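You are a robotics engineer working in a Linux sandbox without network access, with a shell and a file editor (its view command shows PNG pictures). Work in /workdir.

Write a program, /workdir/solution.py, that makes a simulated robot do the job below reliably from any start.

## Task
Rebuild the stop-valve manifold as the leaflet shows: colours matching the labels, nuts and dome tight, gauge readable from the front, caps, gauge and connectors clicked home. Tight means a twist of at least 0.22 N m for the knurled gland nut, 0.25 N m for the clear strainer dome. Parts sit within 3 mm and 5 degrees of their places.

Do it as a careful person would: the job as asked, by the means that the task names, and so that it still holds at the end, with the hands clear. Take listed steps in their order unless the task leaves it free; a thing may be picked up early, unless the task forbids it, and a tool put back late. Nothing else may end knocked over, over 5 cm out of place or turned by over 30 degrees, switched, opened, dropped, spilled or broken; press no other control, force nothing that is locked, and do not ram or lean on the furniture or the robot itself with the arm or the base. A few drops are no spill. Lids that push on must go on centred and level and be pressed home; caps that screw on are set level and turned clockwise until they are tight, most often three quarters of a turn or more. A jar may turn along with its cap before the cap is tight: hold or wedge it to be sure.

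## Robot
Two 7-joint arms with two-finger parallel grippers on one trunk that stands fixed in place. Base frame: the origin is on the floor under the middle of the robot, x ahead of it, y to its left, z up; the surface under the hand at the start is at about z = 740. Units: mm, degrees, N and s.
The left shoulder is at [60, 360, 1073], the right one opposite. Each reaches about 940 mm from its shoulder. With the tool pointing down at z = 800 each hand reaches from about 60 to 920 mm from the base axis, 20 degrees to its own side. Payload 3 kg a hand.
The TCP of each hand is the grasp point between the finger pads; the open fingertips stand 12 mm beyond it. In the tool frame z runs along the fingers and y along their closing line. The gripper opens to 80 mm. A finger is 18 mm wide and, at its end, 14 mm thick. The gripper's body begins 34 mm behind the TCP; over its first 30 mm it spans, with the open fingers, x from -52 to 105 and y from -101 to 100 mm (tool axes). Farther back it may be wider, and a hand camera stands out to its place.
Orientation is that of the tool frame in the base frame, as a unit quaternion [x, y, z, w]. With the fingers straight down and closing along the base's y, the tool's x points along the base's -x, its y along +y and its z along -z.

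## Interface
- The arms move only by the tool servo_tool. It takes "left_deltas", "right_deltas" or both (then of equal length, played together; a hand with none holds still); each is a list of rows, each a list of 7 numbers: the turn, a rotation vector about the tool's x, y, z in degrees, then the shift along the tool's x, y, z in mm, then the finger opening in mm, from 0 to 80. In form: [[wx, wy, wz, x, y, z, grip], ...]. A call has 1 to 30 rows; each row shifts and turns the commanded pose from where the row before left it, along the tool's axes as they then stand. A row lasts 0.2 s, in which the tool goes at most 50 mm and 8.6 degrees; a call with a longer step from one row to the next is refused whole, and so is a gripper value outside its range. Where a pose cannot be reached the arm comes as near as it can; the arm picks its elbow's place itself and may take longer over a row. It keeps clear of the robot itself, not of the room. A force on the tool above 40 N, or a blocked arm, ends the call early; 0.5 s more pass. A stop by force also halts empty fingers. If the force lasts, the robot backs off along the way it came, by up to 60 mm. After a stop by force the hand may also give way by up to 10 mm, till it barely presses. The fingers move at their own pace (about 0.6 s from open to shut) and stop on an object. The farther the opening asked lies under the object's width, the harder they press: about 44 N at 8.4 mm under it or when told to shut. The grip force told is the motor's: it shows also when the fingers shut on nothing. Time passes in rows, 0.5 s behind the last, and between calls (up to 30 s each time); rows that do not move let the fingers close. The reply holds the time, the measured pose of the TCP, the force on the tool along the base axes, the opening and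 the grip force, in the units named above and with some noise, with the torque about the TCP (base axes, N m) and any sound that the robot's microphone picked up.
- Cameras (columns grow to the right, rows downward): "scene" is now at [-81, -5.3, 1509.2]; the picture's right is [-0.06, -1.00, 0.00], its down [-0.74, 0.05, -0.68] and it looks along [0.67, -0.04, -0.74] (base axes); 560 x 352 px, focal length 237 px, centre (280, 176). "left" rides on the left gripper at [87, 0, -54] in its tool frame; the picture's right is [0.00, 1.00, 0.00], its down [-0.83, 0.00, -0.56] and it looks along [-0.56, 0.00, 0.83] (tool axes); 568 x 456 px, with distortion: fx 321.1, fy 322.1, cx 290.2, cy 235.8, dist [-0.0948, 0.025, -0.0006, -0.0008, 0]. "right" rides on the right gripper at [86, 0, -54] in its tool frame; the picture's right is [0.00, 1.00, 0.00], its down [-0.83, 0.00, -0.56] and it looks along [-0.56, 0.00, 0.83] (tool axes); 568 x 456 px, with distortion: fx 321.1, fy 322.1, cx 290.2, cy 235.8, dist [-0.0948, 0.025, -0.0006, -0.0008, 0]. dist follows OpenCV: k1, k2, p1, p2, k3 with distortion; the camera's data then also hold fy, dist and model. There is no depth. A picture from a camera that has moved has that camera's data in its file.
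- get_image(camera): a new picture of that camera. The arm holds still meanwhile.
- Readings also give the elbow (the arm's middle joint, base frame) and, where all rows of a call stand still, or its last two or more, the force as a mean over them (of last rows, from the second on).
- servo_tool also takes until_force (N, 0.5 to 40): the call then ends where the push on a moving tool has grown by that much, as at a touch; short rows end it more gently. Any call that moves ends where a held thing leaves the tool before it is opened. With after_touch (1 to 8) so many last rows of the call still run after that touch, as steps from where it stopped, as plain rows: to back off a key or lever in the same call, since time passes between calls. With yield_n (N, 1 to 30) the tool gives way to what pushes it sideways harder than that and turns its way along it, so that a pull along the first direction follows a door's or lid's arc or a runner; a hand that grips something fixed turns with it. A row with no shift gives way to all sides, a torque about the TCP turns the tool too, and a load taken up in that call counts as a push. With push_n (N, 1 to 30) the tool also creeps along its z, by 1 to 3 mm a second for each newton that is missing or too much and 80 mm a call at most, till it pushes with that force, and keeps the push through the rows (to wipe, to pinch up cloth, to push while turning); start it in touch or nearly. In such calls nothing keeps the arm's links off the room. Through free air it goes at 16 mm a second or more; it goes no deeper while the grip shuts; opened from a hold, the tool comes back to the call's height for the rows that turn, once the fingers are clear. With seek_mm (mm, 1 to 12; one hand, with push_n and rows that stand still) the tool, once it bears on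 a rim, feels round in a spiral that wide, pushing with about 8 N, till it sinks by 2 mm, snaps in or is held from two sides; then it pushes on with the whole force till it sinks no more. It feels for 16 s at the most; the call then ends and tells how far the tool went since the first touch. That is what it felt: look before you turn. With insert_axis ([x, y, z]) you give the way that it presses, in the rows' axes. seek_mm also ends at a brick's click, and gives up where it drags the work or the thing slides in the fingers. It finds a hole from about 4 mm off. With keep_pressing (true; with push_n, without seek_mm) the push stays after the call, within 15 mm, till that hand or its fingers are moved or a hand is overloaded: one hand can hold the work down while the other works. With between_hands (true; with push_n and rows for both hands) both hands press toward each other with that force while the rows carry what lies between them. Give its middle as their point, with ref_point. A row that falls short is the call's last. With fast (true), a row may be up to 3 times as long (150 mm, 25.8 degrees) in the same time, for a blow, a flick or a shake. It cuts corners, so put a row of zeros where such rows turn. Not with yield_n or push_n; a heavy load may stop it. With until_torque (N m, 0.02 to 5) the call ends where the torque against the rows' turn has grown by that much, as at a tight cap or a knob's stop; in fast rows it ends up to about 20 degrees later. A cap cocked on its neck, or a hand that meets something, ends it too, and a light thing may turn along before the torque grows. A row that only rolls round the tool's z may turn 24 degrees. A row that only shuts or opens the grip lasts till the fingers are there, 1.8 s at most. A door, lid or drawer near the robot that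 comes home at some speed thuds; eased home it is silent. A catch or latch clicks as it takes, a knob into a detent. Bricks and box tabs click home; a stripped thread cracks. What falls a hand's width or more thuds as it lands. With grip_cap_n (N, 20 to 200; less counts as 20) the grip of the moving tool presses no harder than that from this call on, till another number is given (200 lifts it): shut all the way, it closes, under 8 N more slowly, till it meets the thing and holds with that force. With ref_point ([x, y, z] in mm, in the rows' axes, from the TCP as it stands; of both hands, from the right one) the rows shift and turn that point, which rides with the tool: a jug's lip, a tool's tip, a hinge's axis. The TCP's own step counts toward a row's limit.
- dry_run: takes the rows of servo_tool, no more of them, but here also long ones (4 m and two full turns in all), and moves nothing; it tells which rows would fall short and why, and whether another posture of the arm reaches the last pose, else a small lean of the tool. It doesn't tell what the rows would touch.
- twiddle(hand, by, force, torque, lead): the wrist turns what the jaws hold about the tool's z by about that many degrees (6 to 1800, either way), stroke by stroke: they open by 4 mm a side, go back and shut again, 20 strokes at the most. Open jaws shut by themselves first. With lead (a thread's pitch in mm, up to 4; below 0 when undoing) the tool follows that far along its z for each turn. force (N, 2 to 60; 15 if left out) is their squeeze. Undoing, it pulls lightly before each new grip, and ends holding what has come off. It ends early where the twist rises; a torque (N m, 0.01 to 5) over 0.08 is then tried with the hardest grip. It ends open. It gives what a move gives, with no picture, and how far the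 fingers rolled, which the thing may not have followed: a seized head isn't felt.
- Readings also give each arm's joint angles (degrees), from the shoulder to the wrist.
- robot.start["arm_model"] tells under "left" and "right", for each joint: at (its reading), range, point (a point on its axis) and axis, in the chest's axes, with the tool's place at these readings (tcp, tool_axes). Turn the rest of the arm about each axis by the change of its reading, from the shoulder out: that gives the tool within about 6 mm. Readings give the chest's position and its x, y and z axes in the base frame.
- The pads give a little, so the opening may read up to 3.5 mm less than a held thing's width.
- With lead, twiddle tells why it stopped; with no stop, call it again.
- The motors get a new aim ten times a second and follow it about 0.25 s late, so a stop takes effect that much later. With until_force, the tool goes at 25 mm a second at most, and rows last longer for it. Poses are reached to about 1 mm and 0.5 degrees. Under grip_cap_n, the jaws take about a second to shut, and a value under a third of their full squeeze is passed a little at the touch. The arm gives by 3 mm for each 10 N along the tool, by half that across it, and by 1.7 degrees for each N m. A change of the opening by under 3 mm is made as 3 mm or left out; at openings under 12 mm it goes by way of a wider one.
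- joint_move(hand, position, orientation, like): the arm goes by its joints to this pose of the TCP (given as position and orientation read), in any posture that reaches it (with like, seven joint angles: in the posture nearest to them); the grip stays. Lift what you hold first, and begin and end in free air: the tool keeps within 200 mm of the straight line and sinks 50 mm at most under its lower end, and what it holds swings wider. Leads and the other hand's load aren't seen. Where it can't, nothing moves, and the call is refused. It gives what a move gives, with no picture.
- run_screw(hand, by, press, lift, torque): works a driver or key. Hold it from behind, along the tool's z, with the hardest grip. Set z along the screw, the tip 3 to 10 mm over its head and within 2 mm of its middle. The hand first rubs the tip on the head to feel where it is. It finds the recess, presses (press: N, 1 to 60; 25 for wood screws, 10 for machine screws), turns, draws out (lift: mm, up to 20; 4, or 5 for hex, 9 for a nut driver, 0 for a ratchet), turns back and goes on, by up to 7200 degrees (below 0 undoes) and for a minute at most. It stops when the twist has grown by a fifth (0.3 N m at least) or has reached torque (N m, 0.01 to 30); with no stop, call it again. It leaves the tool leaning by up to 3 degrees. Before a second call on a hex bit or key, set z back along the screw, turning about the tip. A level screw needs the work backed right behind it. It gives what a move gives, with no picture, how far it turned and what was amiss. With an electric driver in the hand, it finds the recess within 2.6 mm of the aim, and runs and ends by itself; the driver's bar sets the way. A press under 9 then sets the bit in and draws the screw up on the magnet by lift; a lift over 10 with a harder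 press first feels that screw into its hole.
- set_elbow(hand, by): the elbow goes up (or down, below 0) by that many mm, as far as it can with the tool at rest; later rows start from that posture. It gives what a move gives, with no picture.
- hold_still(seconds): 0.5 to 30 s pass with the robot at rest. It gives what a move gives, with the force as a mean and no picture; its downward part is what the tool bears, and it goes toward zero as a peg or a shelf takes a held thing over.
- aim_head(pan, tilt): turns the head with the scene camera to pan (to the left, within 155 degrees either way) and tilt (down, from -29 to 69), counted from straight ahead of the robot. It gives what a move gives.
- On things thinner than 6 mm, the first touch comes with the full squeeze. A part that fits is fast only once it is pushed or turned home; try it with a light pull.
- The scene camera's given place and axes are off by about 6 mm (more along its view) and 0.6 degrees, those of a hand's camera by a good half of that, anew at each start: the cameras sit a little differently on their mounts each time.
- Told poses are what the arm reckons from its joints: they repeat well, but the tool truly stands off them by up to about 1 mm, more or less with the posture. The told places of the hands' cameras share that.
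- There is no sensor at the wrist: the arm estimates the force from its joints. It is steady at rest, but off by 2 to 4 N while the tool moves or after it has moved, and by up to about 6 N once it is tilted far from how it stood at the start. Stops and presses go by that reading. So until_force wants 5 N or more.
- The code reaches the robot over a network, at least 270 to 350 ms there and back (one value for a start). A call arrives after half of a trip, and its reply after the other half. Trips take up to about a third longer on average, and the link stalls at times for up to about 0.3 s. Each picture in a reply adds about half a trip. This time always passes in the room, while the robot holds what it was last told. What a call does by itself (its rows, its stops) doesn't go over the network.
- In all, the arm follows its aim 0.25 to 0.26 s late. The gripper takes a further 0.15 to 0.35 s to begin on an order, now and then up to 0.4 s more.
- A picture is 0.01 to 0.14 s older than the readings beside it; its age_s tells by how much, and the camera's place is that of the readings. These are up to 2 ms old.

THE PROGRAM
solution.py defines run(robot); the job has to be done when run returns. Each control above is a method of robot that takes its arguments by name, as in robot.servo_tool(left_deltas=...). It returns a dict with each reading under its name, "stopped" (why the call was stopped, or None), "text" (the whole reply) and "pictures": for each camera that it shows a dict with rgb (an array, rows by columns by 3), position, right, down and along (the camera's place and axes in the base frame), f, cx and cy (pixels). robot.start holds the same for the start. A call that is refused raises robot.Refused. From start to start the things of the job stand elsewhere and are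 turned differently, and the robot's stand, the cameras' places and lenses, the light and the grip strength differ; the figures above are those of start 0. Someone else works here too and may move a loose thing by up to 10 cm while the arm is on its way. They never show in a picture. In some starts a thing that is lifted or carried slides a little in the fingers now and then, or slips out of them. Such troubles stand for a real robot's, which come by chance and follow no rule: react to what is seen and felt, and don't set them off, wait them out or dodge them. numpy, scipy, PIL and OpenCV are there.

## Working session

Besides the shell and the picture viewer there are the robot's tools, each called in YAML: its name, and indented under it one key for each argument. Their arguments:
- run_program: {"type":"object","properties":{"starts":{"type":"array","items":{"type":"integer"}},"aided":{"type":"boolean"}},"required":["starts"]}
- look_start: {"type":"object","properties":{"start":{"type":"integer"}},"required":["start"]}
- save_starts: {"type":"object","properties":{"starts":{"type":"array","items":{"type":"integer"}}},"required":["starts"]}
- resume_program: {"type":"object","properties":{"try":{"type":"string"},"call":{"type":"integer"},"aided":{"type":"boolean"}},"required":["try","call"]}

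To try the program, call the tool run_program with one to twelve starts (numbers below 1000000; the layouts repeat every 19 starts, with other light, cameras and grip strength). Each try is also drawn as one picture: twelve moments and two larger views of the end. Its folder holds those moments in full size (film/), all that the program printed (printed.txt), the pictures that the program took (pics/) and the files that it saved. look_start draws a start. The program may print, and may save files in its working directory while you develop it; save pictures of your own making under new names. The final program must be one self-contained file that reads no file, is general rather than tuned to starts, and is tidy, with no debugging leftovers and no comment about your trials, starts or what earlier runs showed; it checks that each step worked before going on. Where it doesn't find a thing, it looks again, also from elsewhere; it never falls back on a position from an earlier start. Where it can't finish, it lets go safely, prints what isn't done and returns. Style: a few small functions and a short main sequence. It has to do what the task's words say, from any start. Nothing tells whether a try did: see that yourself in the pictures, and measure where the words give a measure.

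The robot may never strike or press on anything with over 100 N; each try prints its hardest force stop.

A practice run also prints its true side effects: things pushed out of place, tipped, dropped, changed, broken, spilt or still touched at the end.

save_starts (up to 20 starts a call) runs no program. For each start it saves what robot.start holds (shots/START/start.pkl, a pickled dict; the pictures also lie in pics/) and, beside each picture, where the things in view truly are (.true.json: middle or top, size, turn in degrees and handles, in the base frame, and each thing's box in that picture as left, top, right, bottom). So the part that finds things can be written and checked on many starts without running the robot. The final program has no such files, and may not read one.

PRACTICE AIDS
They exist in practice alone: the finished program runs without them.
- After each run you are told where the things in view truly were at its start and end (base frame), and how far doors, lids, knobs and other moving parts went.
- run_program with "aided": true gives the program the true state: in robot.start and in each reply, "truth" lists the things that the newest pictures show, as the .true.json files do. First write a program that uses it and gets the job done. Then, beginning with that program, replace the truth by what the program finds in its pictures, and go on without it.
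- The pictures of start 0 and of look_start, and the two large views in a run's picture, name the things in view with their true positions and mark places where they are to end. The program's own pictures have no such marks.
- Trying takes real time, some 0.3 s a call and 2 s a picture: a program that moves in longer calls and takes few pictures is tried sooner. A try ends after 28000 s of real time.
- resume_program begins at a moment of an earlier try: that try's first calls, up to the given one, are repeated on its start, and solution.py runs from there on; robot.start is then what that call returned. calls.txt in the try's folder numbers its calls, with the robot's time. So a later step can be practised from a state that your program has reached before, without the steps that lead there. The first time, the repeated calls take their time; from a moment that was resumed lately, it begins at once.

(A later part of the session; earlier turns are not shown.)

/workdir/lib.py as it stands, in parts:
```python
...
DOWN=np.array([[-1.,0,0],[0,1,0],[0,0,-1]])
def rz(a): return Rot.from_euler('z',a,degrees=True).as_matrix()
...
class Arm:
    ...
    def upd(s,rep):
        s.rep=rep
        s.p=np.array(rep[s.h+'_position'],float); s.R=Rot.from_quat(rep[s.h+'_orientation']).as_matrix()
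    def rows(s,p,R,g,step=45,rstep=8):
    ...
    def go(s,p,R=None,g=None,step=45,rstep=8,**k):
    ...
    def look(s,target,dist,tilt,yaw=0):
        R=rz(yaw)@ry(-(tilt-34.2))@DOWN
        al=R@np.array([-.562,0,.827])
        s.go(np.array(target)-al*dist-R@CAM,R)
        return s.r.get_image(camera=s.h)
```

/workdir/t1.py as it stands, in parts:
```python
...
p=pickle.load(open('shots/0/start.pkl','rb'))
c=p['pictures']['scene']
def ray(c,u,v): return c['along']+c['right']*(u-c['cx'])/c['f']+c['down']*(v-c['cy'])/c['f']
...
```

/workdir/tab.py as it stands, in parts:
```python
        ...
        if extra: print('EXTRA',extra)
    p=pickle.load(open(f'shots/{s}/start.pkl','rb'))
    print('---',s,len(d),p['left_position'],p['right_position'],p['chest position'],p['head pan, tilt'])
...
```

View /workdir/pics/a.png

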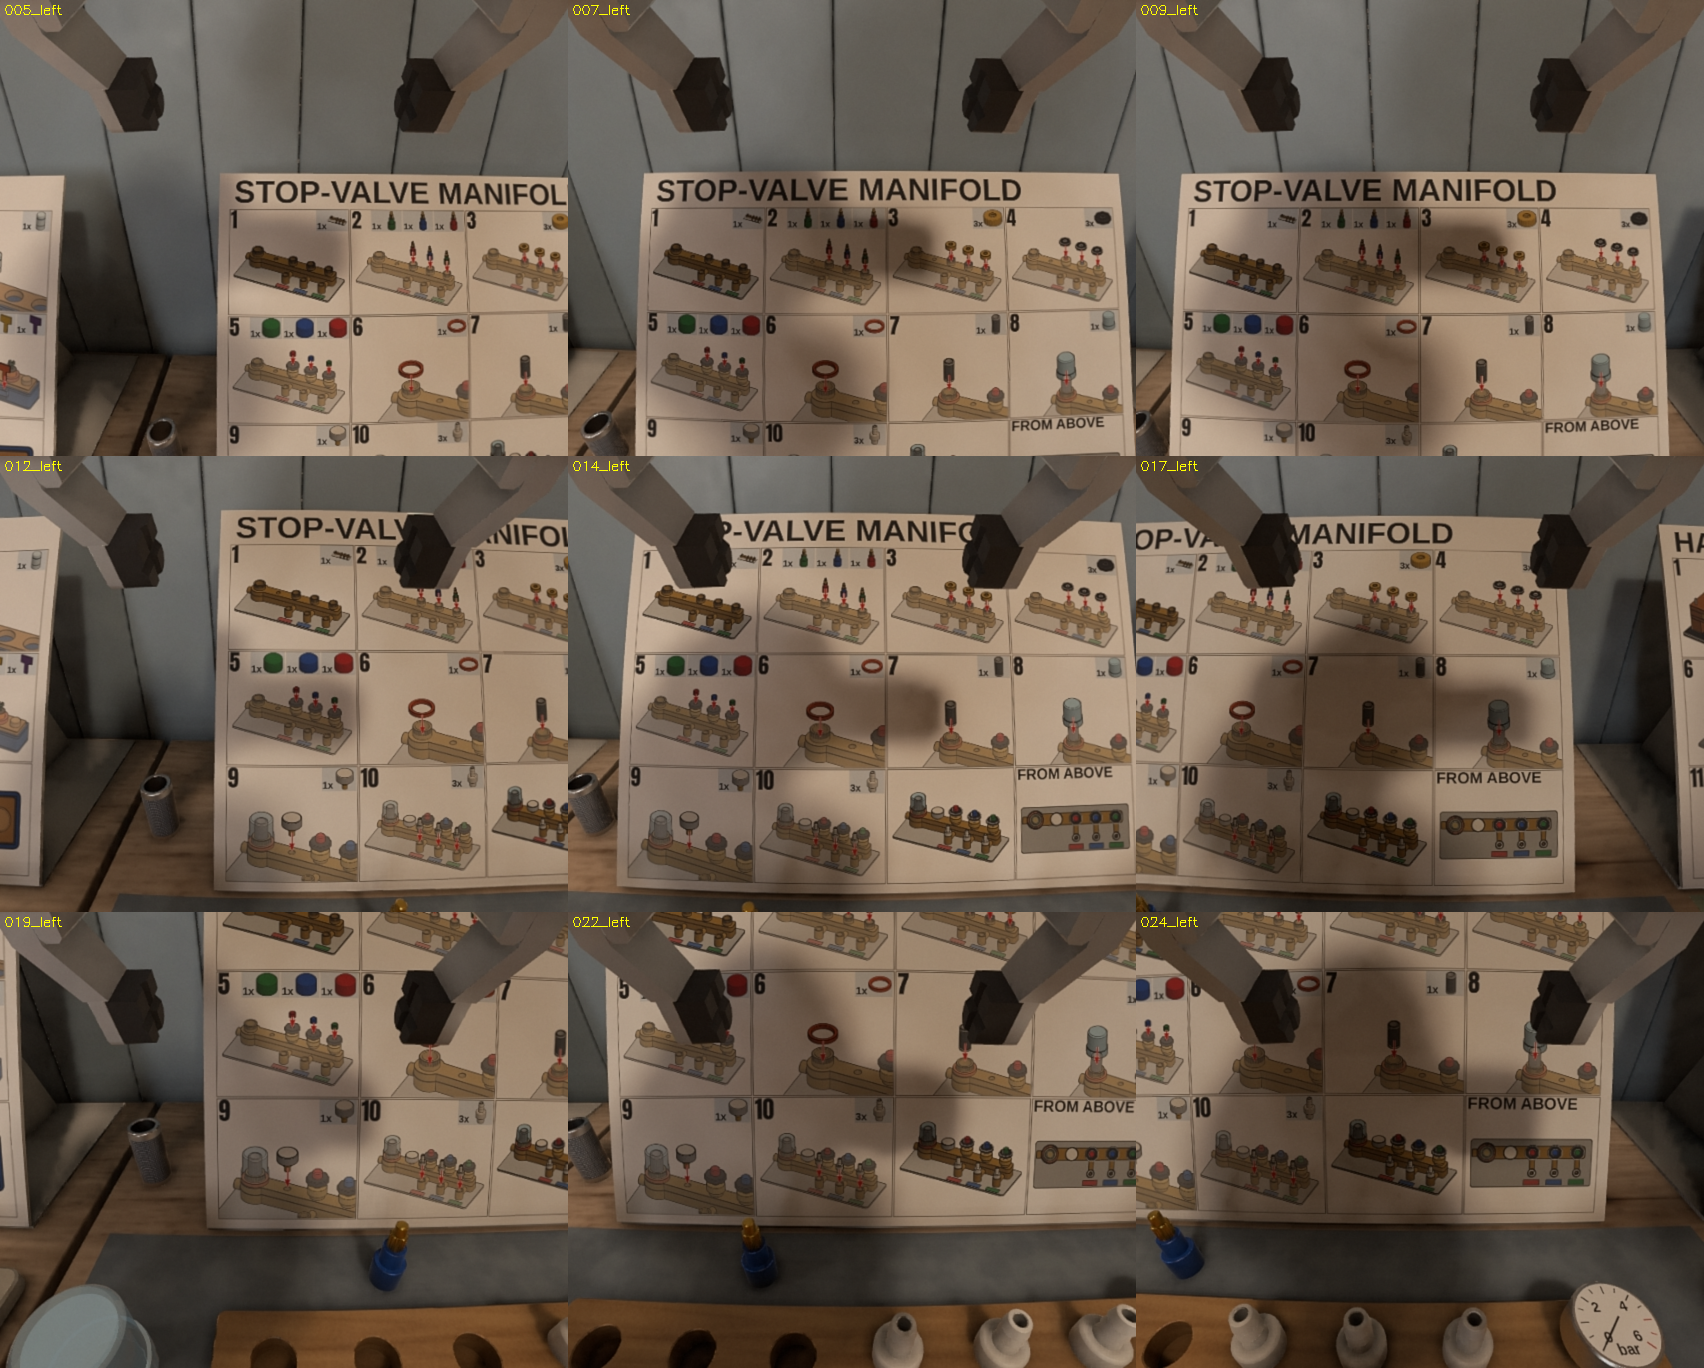

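View /workdir/pics/b.png

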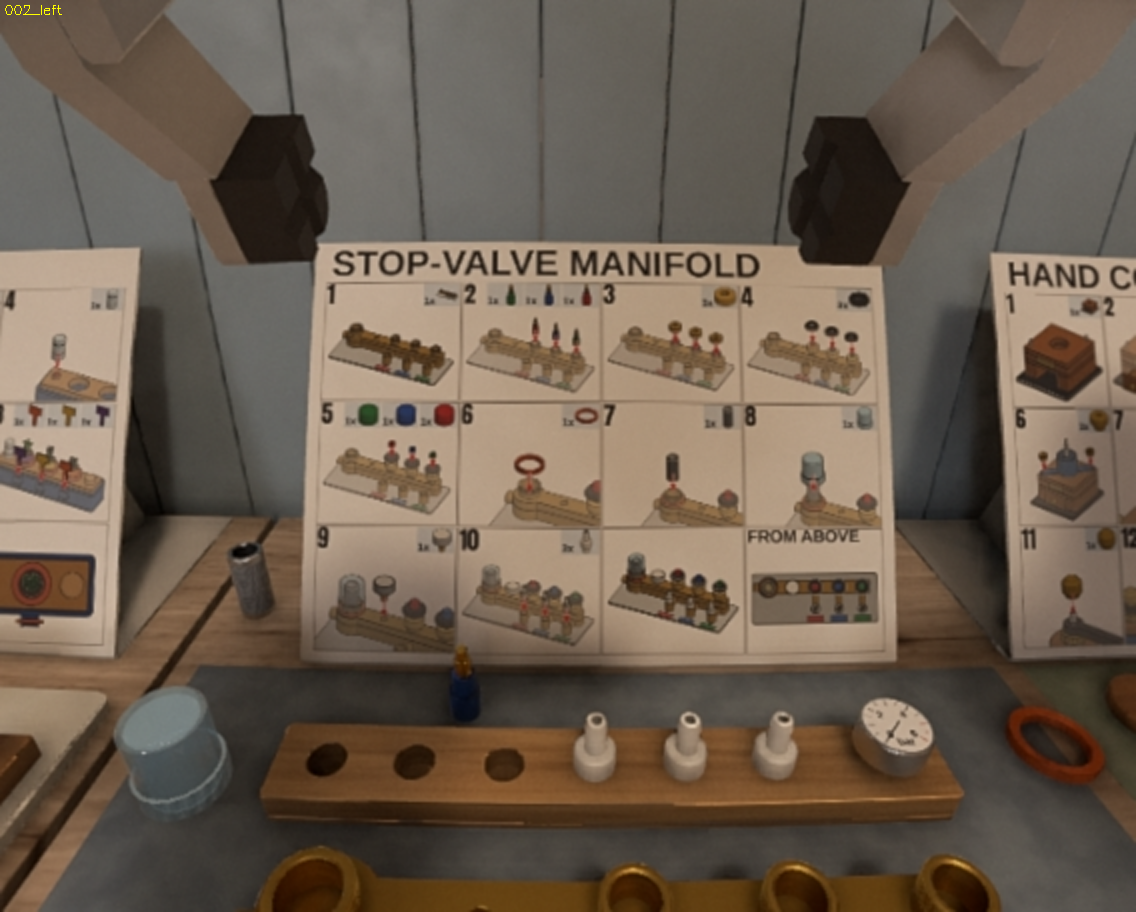

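View /workdir/runs/003_start0/film.png

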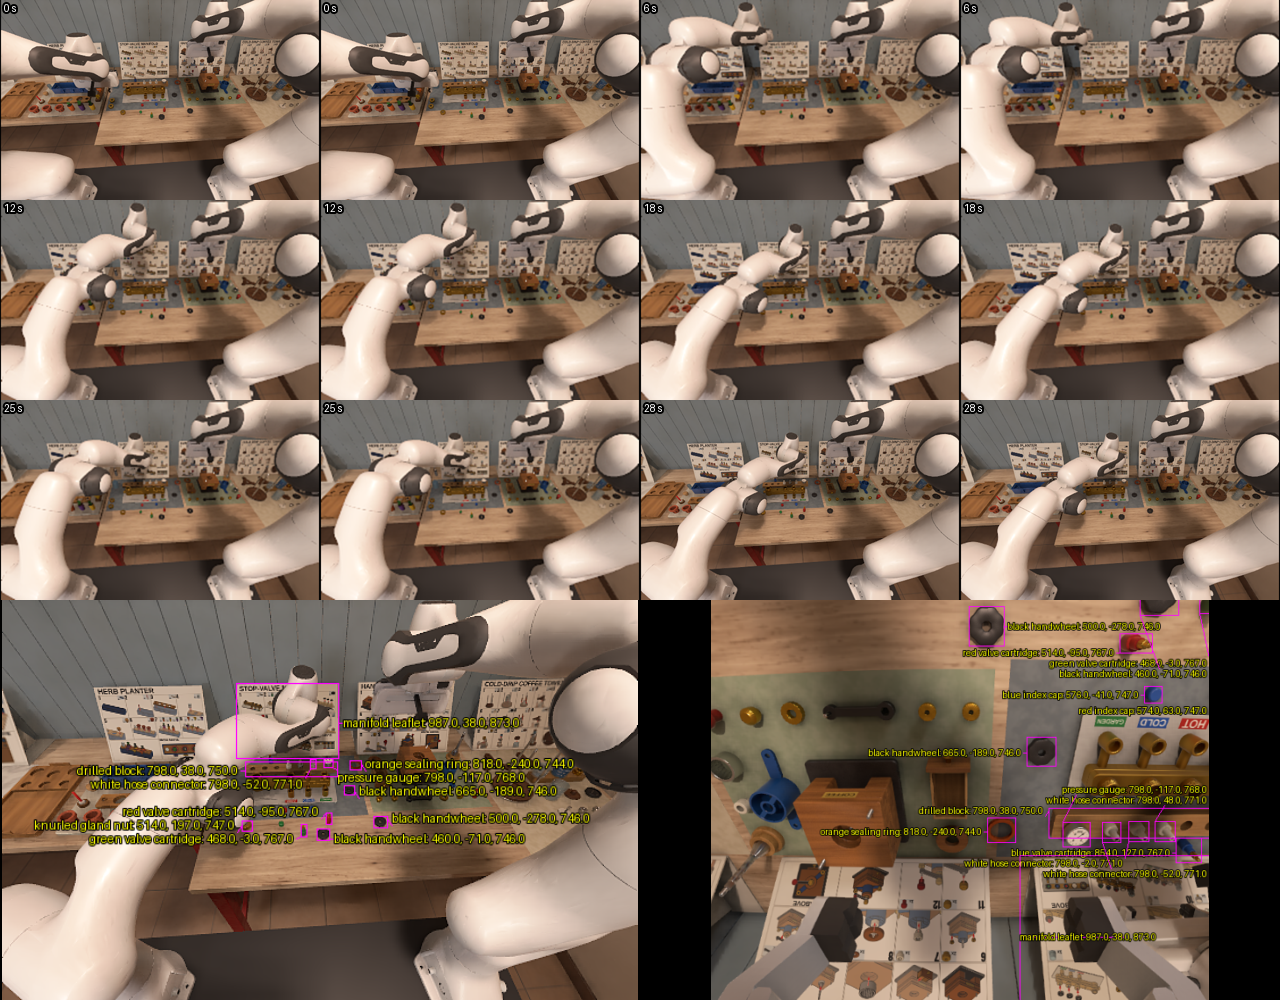

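```bash
cd /workdir; cat > t2.py <<'E'
import pickle,numpy as np,cv2
ims=[]
for s in range(19):
    p=pickle.load(open(f'shots/{s}/start.pkl','rb'))
    c=p['pictures']['scene']
    im=cv2.resize(c['rgb'][55:235,150:420,::-1],None,fx=2.2,fy=2.2,interpolation=cv2.INTER_CUBIC)
    cv2.putText(im,str(s),(4,20),0,0.7,(0,255,255),2)
    ims.append(im)
    print(s,c['position'],c['f'],[(p['pictures'][h]['f'],p['pictures'][h]['cx'],p['pictures'][h]['cy'],p['pictures'][h]['dist'],p['pictures'][h]['rgb'].shape) for h in('left','right')])
ims.append(ims[0]*0);ims.append(ims[0]*0)
cv2.imwrite('pics/a.png',np.vstack([np.hstack(ims[i:i+3]) for i in range(0,9,3)]))
cv2.imwrite('pics/b.png',np.vstack([np.hstack(ims[i:i+3]) for i in range(9,21,3)]))
E
python3 t2.py
```

```text
0 [ -81.    -5.3 1509.2] 236.9 [(321.1, 290.2, 235.8, array([-0.0948,  0.025 , -0.0006, -0.0008,  0.    ]), (456, 568, 3)), (321.1, 290.2, 235.8, array([-0.0948,  0.025 , -0.0006, -0.0008,  0.    ]), (456, 568, 3))]
1 [-8.0800e+01  4.0000e-01  1.5092e+03] 221.7 [(321.1, 290.2, 235.8, array([-0.0948,  0.025 , -0.0006, -0.0008,  0.    ]), (456, 568, 3)), (321.1, 290.2, 235.8, array([-0.0948,  0.025 , -0.0006, -0.0008,  0.    ]), (456, 568, 3))]
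2 [ -83.6   -5.5 1505.3] 214.9 [(321.1, 290.2, 235.8, array([-0.0948,  0.025 , -0.0006, -0.0008,  0.    ]), (456, 568, 3)), (321.1, 290.2, 235.8, array([-0.0948,  0.025 , -0.0006, -0.0008,  0.    ]), (456, 568, 3))]
3 [ -82.6  -12.4 1507.9] 253.6 [(321.1, 290.2, 235.8, array([-0.0948,  0.025 , -0.0006, -0.0008,  0.    ]), (456, 568, 3)), (321.1, 290.2, 235.8, array([-0.0948,  0.025 , -0.0006, -0.0008,  0.    ]), (456, 568, 3))]
4 [ -81.7   -8.4 1508.4] 222.0 [(321.1, 290.2, 235.8, array([-0.0948,  0.025 , -0.0006, -0.0008,  0.    ]), (456, 568, 3)), (321.1, 290.2, 235.8, array([-0.0948,  0.025 , -0.0006, -0.0008,  0.    ]), (456, 568, 3))]
5 [ -82.6   -7.3 1507.1] 242.1 [(321.1, 290.2, 235.8, array([-0.0948,  0.025 , -0.0006, -0.0008,  0.    ]), (456, 568, 3)), (321.1, 290.2, 235.8, array([-0.0948,  0.025 , -0.0006, -0.0008,  0.    ]), (456, 568, 3))]
6 [ -80.6   -4.4 1509.7] 275.6 [(321.1, 290.2, 235.8, array([-0.0948,  0.025 , -0.0006, -0.0008,  0.    ]), (456, 568, 3)), (321.1, 290.2, 235.8, array([-0.0948,  0.025 , -0.0006, -0.0008,  0.    ]), (456, 568, 3))]
7 [ -82.9    5.7 1506.4] 250.1 [(321.1, 290.2, 235.8, array([-0.0948,  0.025 , -0.0006, -0.0008,  0.    ]), (456, 568, 3)), (321.1, 290.2, 235.8, array([-0.0948,  0.025 , -0.0006, -0.0008,  0.    ]), (456, 568, 3))]
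8 [ -82.3  -16.7 1509.4] 252.8 [(321.1, 290.2, 235.8, array([-0.0948,  0.025 , -0.0006, -0.0008,  0.    ]), (456, 568, 3)), (321.1, 290.2, 235.8, array([-0.0948,  0.025 , -0.0006, -0.0008,  0.    ]), (456, 568, 3))]
9 [-8.3500e+01  1.0000e+00  1.5054e+03] 282.1 [(321.1, 290.2, 235.8, array([-0.0948,  0.025 , -0.0006, -0.0008,  0.    ]), (456, 568, 3)), (321.1, 290.2, 235.8, array([-0.0948,  0.025 , -0.0006, -0.0008,  0.    ]), (456, 568, 3))]
10 [ -81.4  -13.8 1510.1] 289.3 [(321.1, 290.2, 235.8, array([-0.0948,  0.025 , -0.0006, -0.0008,  0.    ]), (456, 568, 3)), (321.1, 290.2, 235.8, array([-0.0948,  0.025 , -0.0006, -0.0008,  0.    ]), (456, 568, 3))]
11 [ -81.7   -8.2 1508.6] 285.3 [(321.1, 290.2, 235.8, array([-0.0948,  0.025 , -0.0006, -0.0008,  0.    ]), (456, 568, 3)), (321.1, 290.2, 235.8, array([-0.0948,  0.025 , -0.0006, -0.0008,  0.    ]), (456, 568, 3))]
12 [ -81.8    4.2 1507.9] 282.2 [(321.1, 290.2, 235.8, array([-0.0948,  0.025 , -0.0006, -0.0008,  0.    ]), (456, 568, 3)), (321.1, 290.2, 235.8, array([-0.0948,  0.025 , -0.0006, -0.0008,  0.    ]), (456, 568, 3))]
13 [ -83.2  -13.5 1507.3] 219.2 [(321.1, 290.2, 235.8, array([-0.0948,  0.025 , -0.0006, -0.0008,  0.    ]), (456, 568, 3)), (321.1, 290.2, 235.8, array([-0.0948,  0.025 , -0.0006, -0.0008,  0.    ]), (456, 568, 3))]
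14 [ -81.2   -5.2 1509. ] 227.2 [(321.1, 290.2, 235.8, array([-0.0948,  0.025 , -0.0006, -0.0008,  0.    ]), (456, 568, 3)), (321.1, 290.2, 235.8, array([-0.0948,  0.025 , -0.0006, -0.0008,  0.    ]), (456, 568, 3))]
15 [ -82.6   -3.3 1506.7] 259.9 [(321.1, 290.2, 235.8, array([-0.0948,  0.025 , -0.0006, -0.0008,  0.    ]), (456, 568, 3)), (321.1, 290.2, 235.8, array([-0.0948,  0.025 , -0.0006, -0.0008,  0.    ]), (456, 568, 3))]
16 [ -86.6   22.3 1505.5] 258.0 [(321.1, 290.2, 235.8, array([-0.0948,  0.025 , -0.0006, -0.0008,  0.    ]), (456, 568, 3)), (321.1, 290.2, 235.8, array([-0.0948,  0.025 , -0.0006, -0.0008,  0.    ]), (456, 568, 3))]
17 [ -83.    -3.5 1506.1] 271.0 [(321.1, 290.2, 235.8, array([-0.0948,  0.025 , -0.0006, -0.0008,  0.    ]), (456, 568, 3)), (321.1, 290.2, 235.8, array([-0.0948,  0.025 , -0.0006, -0.0008,  0.    ]), (456, 568, 3))]
18 [ -81.1   -5.1 1508.9] 249.9 [(321.1, 290.2, 235.8, array([-0.0948,  0.025 , -0.0006, -0.0008,  0.    ]), (456, 568, 3)), (321.1, 290.2, 235.8, array([-0.0948,  0.025 , -0.0006, -0.0008,  0.    ]), (456, 568, 3))]
```

View /workdir/pics/a.png

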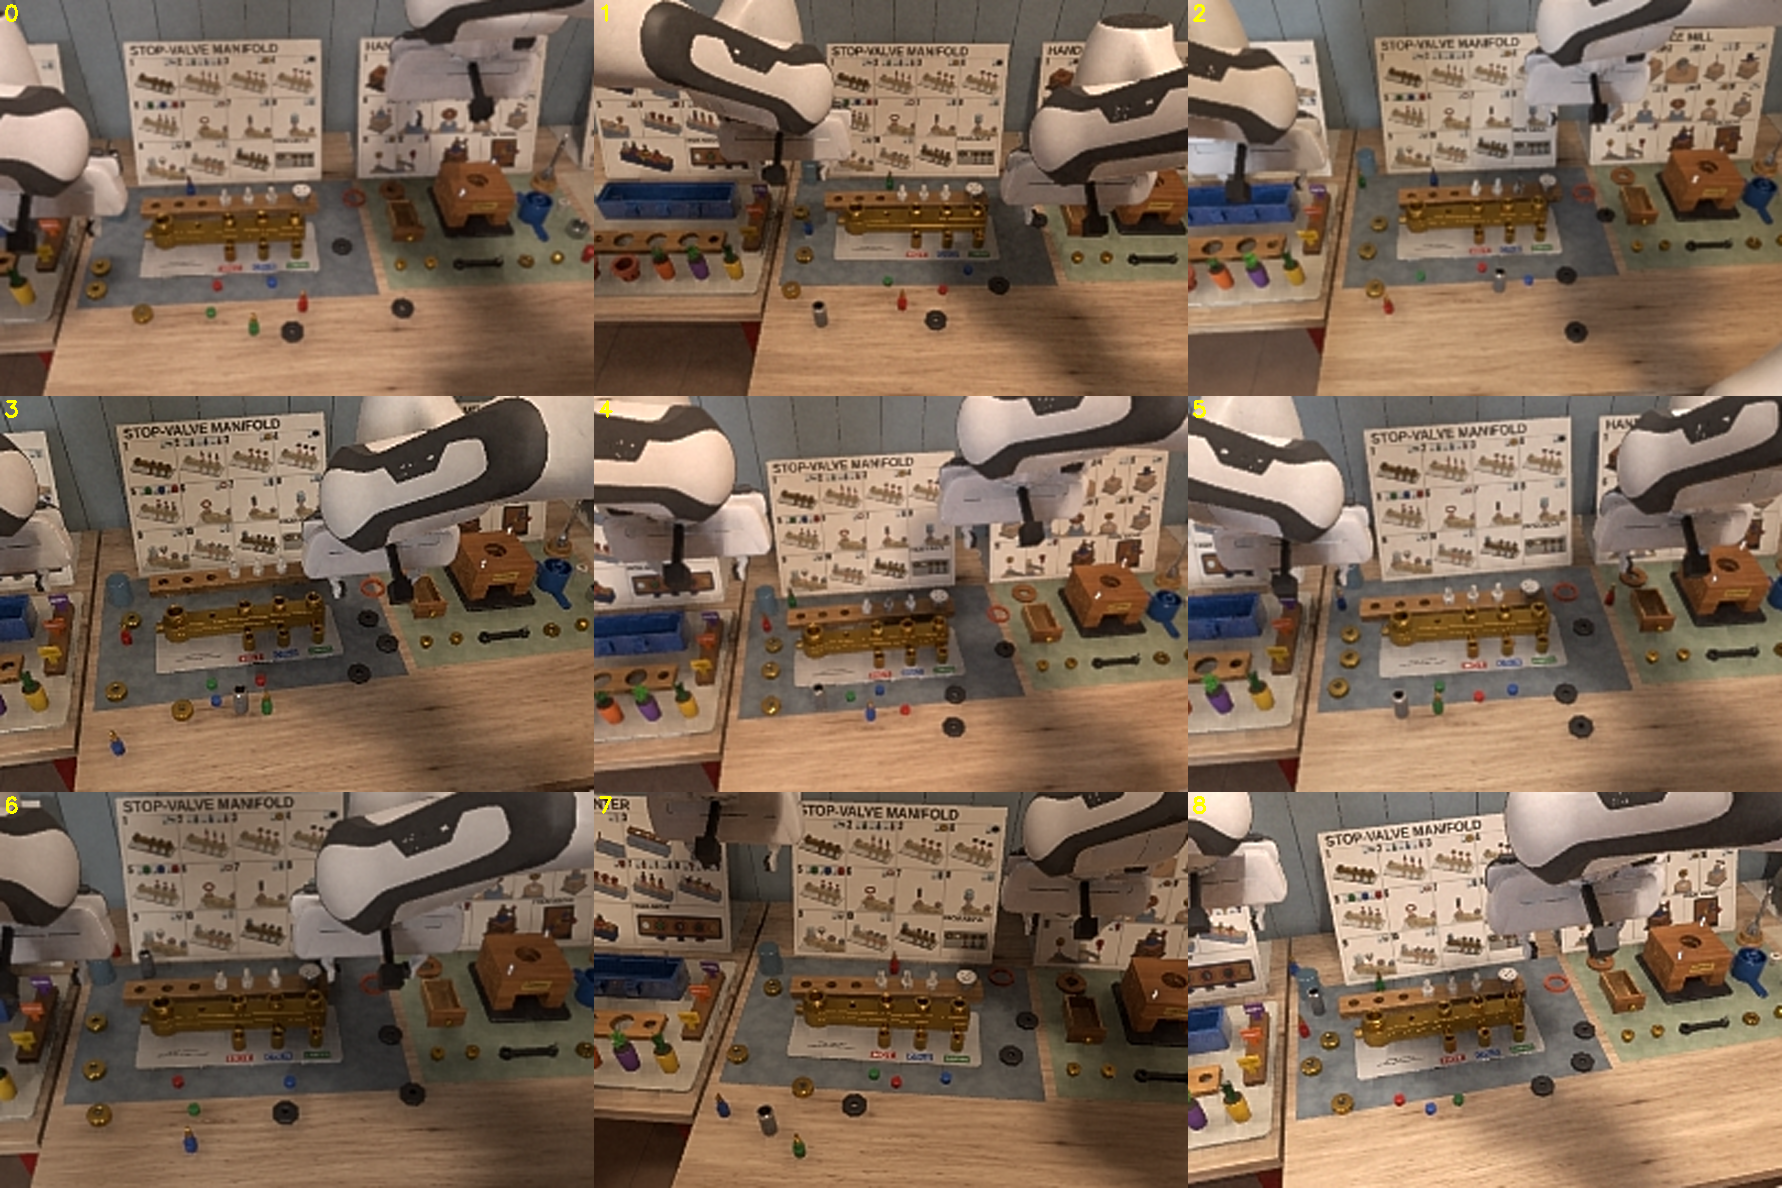

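View /workdir/pics/b.png

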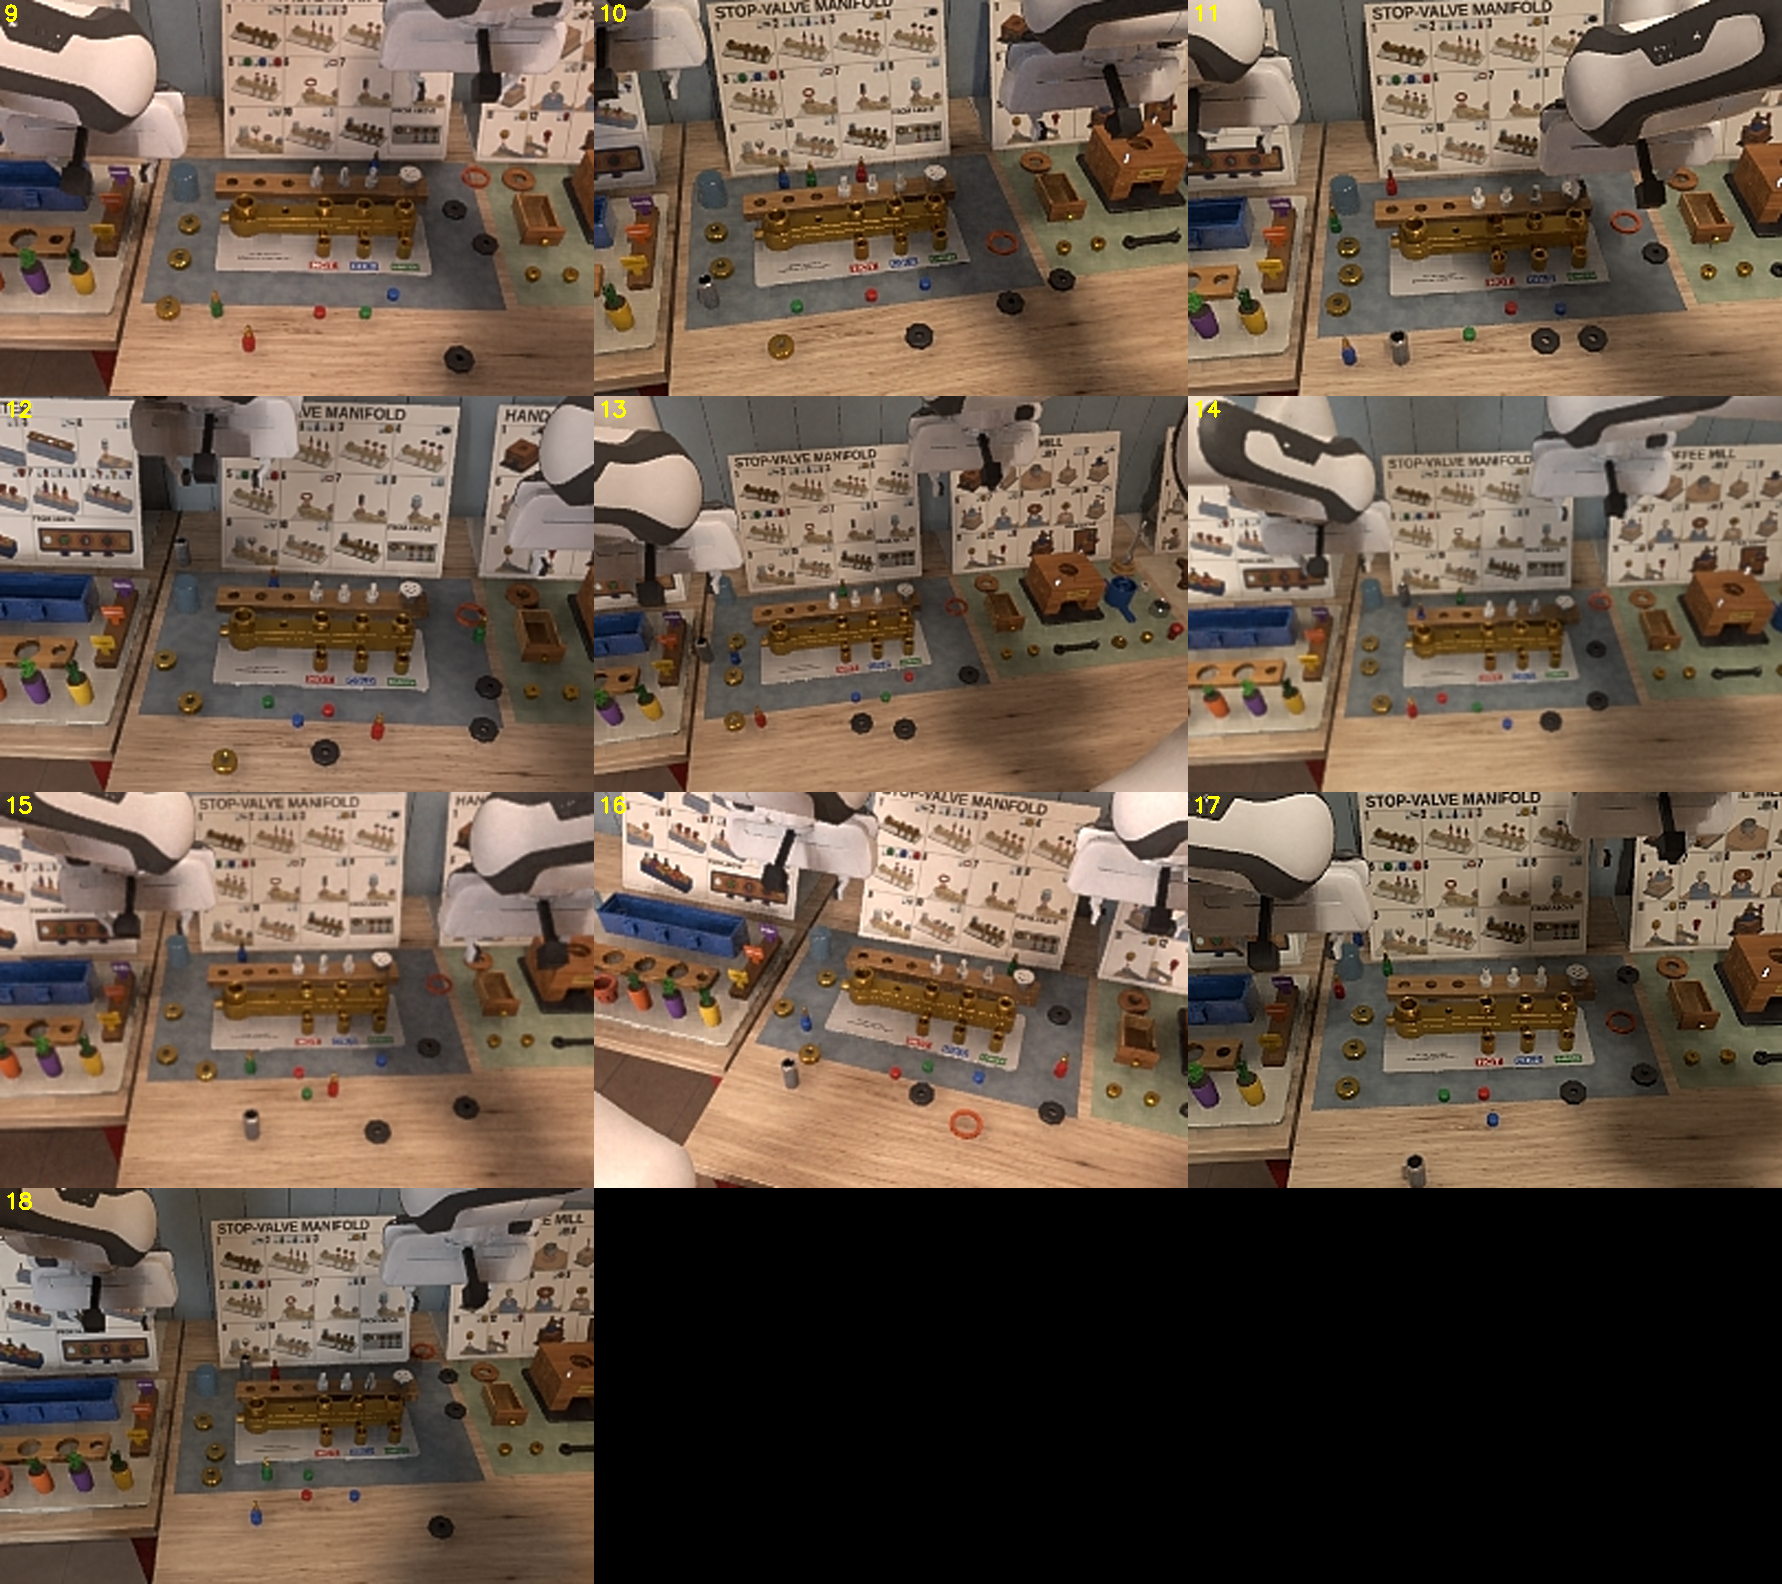

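```bash
cd /workdir; cat > solution.py <<'E'
import sys; sys.path.insert(0,'/workdir')
from lib import *
import json
seen={}
def tr(rep):
    for t in rep.get('truth',[]) if isinstance(rep.get('truth'),list) else rep.get('truth',{}).get('things',[]):
        k=(t['name'],str(t.get('centre')))
        if k not in seen: seen[k]=t; print('TRUTH',t)
def run(robot):
    L=Arm(robot,'left'); R=Arm(robot,'right')
    print(type(robot.start['truth']), dir(robot)); tr(robot.start)
    def lk(A,t,d,tilt,yaw=0): 
        rep=A.look(t,d,tilt,yaw); tr(rep); tr(A.rep)
    # gripper of the right arm seen by the left
    R.go([600,-150,1000])
    L.go([450,253,1100])
    L.look([600,-150,1030],380,80,-60)
    R.go([600,-150,1000],rz(30)@DOWN); robot.get_image(camera='left')
    R.go([600,-150,1000],rz(-60)@DOWN); robot.get_image(camera='left')
    R.go([600,-150,1000],rz(-60)@DOWN,g=0); R.go([600,-150,1000]); robot.get_image(camera='left'); robot.get_image(camera='right')
    R.go([550,-400,1100],DOWN,g=80)
    L.go([500,200,1050],DOWN)
    for t in ([715,190,790],[715,110,790],[715,30,790],[715,-90,790]):
        lk(L,t,150,34.2)
    for t in ([715,160,790],[700,0,790],[700,-90,790]):
        lk(L,t,160,0)
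    for t in ([715,160,780],[700,0,780]):
        lk(L,t,190,60)
    L.go([600,200,900],DOWN)
    lk(L,[800,300,780],170,34.2)
    lk(L,[574,289,755],135,34.2)
    lk(L,[574,289,755],135,10)
    lk(L,[511,74,755],135,34.2)
    lk(L,[468,-3,780],145,34.2)
    lk(L,[468,-3,780],145,10)
    L.go([450,400,1050],DOWN)
    lk(R,[500,-278,750],135,34.2)
    lk(R,[500,-278,750],135,10)
    R.go([600,-200,950],DOWN)
    lk(R,[818,-240,750],170,34.2)
    lk(R,[798,-100,780],150,34.2)
    lk(R,[798,-100,780],150,15)
E
```

```text
(no output)
```

run_program:
  starts: [0]
  aided: true

```text
start 0: the program ran to its end; ended at 75 s after 57 calls; force stops 0; side effects: none; picture: runs/004_start0/film.png
truly, at the start (base frame, mm): red valve cartridge middle [514.0, -95.0, 767.0], turned -82.0 degrees; black handwheel middle [500.0, -278.0, 746.0], turned 137.0 degrees; blue valve cartridge middle [854.0, 127.0, 767.0], turned -119.0 degrees; black handwheel middle [665.0, -189.0, 746.0], turned -126.0 degrees; green valve cartridge middle [468.0, -3.0, 767.0], turned 99.0 degrees; black handwheel middle [460.0, -71.0, 746.0], turned -93.0 degrees; orange sealing ring middle [818.0, -240.0, 744.0], turned 17.0 degrees; gauze strainer middle [949.0, 304.0, 768.0], turned -41.0 degrees; knurled gland nut middle [514.0, 197.0, 747.0], turned -106.0 degrees; red index cap middle [574.0, 63.0, 747.0], turned -85.0 degrees; white hose connector middle [798.0, 48.0, 771.0], turned -90.0 degrees; knurled gland nut middle [574.0, 289.0, 747.0], turned -91.0 degrees; blue index cap middle [576.0, -41.0, 747.0], turned -85.0 degrees; white hose connector middle [798.0, -2.0, 771.0], turned -90.0 degrees; knurled gland nut middle [633.0, 290.0, 747.0], turned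 -81.0 degrees; green index cap middle [511.0, 74.0, 747.0], turned -108.0 degrees
truly, at the end (base frame, mm): red valve cartridge middle [514.0, -95.0, 767.0], turned -82.0 degrees; black handwheel middle [500.0, -278.0, 746.0], turned 137.0 degrees; black handwheel middle [665.0, -189.0, 746.0], turned -126.0 degrees; green valve cartridge middle [468.0, -3.0, 767.0], turned 99.0 degrees; black handwheel middle [460.0, -71.0, 746.0], turned -93.0 degrees; orange sealing ring middle [818.0, -240.0, 744.0], turned 17.0 degrees; gauze strainer middle [949.0, 304.0, 768.0], turned -41.0 degrees; knurled gland nut middle [514.0, 197.0, 747.0], turned -106.0 degrees; red index cap middle [574.0, 63.0, 747.0], turned -85.0 degrees; white hose connector middle [798.0, 48.0, 771.0], turned -90.0 degrees; knurled gland nut middle [574.0, 289.0, 747.0], turned -91.0 degrees; blue index cap middle [576.0, -41.0, 747.0], turned -85.0 degrees; white hose connector middle [798.0, -2.0, 771.0], turned -90.0 degrees; knurled gland nut middle [633.0, 290.0, 747.0], turned -81.0 degrees; green index cap middle [511.0, 74.0, 747.0], turned -108.0 degrees; white hose connector middle [798.0, -52.0, 771.0], turned -90.0 degrees
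': [740.0, 806.0]}
TRUTH {'name': 'drilled block', 'centre': [798.0, 38.0, 750.0], 'size': [380.0, 50.0, 21.0], 'yaw': -90.0, 'tilt': 0, 'foot_top_z': [740.0, 761.0]}
left go [717.2 110.  860. ] -> [716.9 110.2 859.8] None
left go [717.2  30.  860. ] -> [717.9  30.2 860.9] None
left go [717.2 -90.  860. ] -> [717.  -89.8 859.9] None
left go [756.2 160.  856.7] -> [735.7  35.7 857.4] None
left go [741.2   0.  856.7] -> [733.8  35.2 857.7] None
left go [741.2 -90.  856.7] -> [733.2  34.2 857.5] None
left go [651.9 160.  864. ] -> [651.8 160.1 865. ] None
left go [636.9   0.  864. ] -> [6.370e+02 5.000e-01 8.635e+02] None
left go [600. 200. 900.] -> [600.5 199.5 898.8] None
left go [791.  300.  866.6] -> [791.5 297.9 867.8] None
left go [584.6 289.  812.6] -> [584.2 290.5 811.7] None
TRUTH {'name': 'chives marker', 'centre': [640.0, 390.0, 779.0], 'size': [36.0, 4.0, 54.0], 'yaw': -90.0, 'tilt': 0, 'foot_top_z': [752.0, 806.0]}
left go [607.3 289.  803.2] -> [608.  289.  802.3] None
TRUTH {'name': 'chives seedling', 'centre': [555.0, 407.0, 797.0], 'size': [33.0, 33.0, 90.0], 'yaw': -90.0, 'tilt': 0, 'foot_top_z': [752.0, 842.0]}
TRUTH {'name': 'parsley marker', 'centre': [710.0, 390.0, 779.0], 'size': [36.0, 4.0, 54.0], 'yaw': -90.0, 'tilt': 0, 'foot_top_z': [752.0, 806.0]}
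left go [521.6  74.  812.6] -> [522.4  74.3 812.2] None
left go [473.   -3.  845.9] -> [472.7  -3.4 847. ] None
left go [499.6  -3.  838.1] -> [499.7  -2.7 838.4] None
left go [ 450.  400. 1050.] -> [ 450.6  399.  1050.6] None
right go [ 510.6 -278.   807.6] -> [ 509.8 -278.5  807.9] None
TRUTH {'name': 'brass thumb nut', 'centre': [603.0, -297.0, 749.0], 'size': [25.0, 25.0, 19.0], 'yaw': -90.0, 'tilt': 0, 'foot_top_z': [740.0, 759.0]}
TRUTH {'name': 'brass thumb nut', 'centre': [603.0, -357.0, 749.0], 'size': [25.0, 25.0, 19.0], 'yaw': -90.0, 'tilt': 0, 'foot_top_z': [740.0, 759.0]}
right go [ 533.3 -278.   798.2] -> [ 533.1 -278.3  798.7] None
right go [ 600. -200.  950.] -> [ 600.  -199.4  950. ] None
right go [ 809.  -240.   836.6] -> [ 808.1 -241.1  837. ] None
TRUTH {'name': 'wooden hopper cover', 'centre': [838.0, -330.0, 745.0], 'size': [60.0, 60.0, 11.0], 'yaw': -90.0, 'tilt': 0, 'foot_top_z': [740.0, 751.0]}
TRUTH {'name': 'grounds drawer', 'centre': [716.0, -330.0, 759.0], 'size': [65.0, 111.0, 39.0], 'yaw': -90.0, 'tilt': 0, 'foot_top_z': [740.0, 779.0]}
right go [ 800.2 -100.   850. ] -> [ 800.7 -100.4  849.9] None
right go [ 823.1 -100.   845.4] -> [806.8 -99.5 848.6] None
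```

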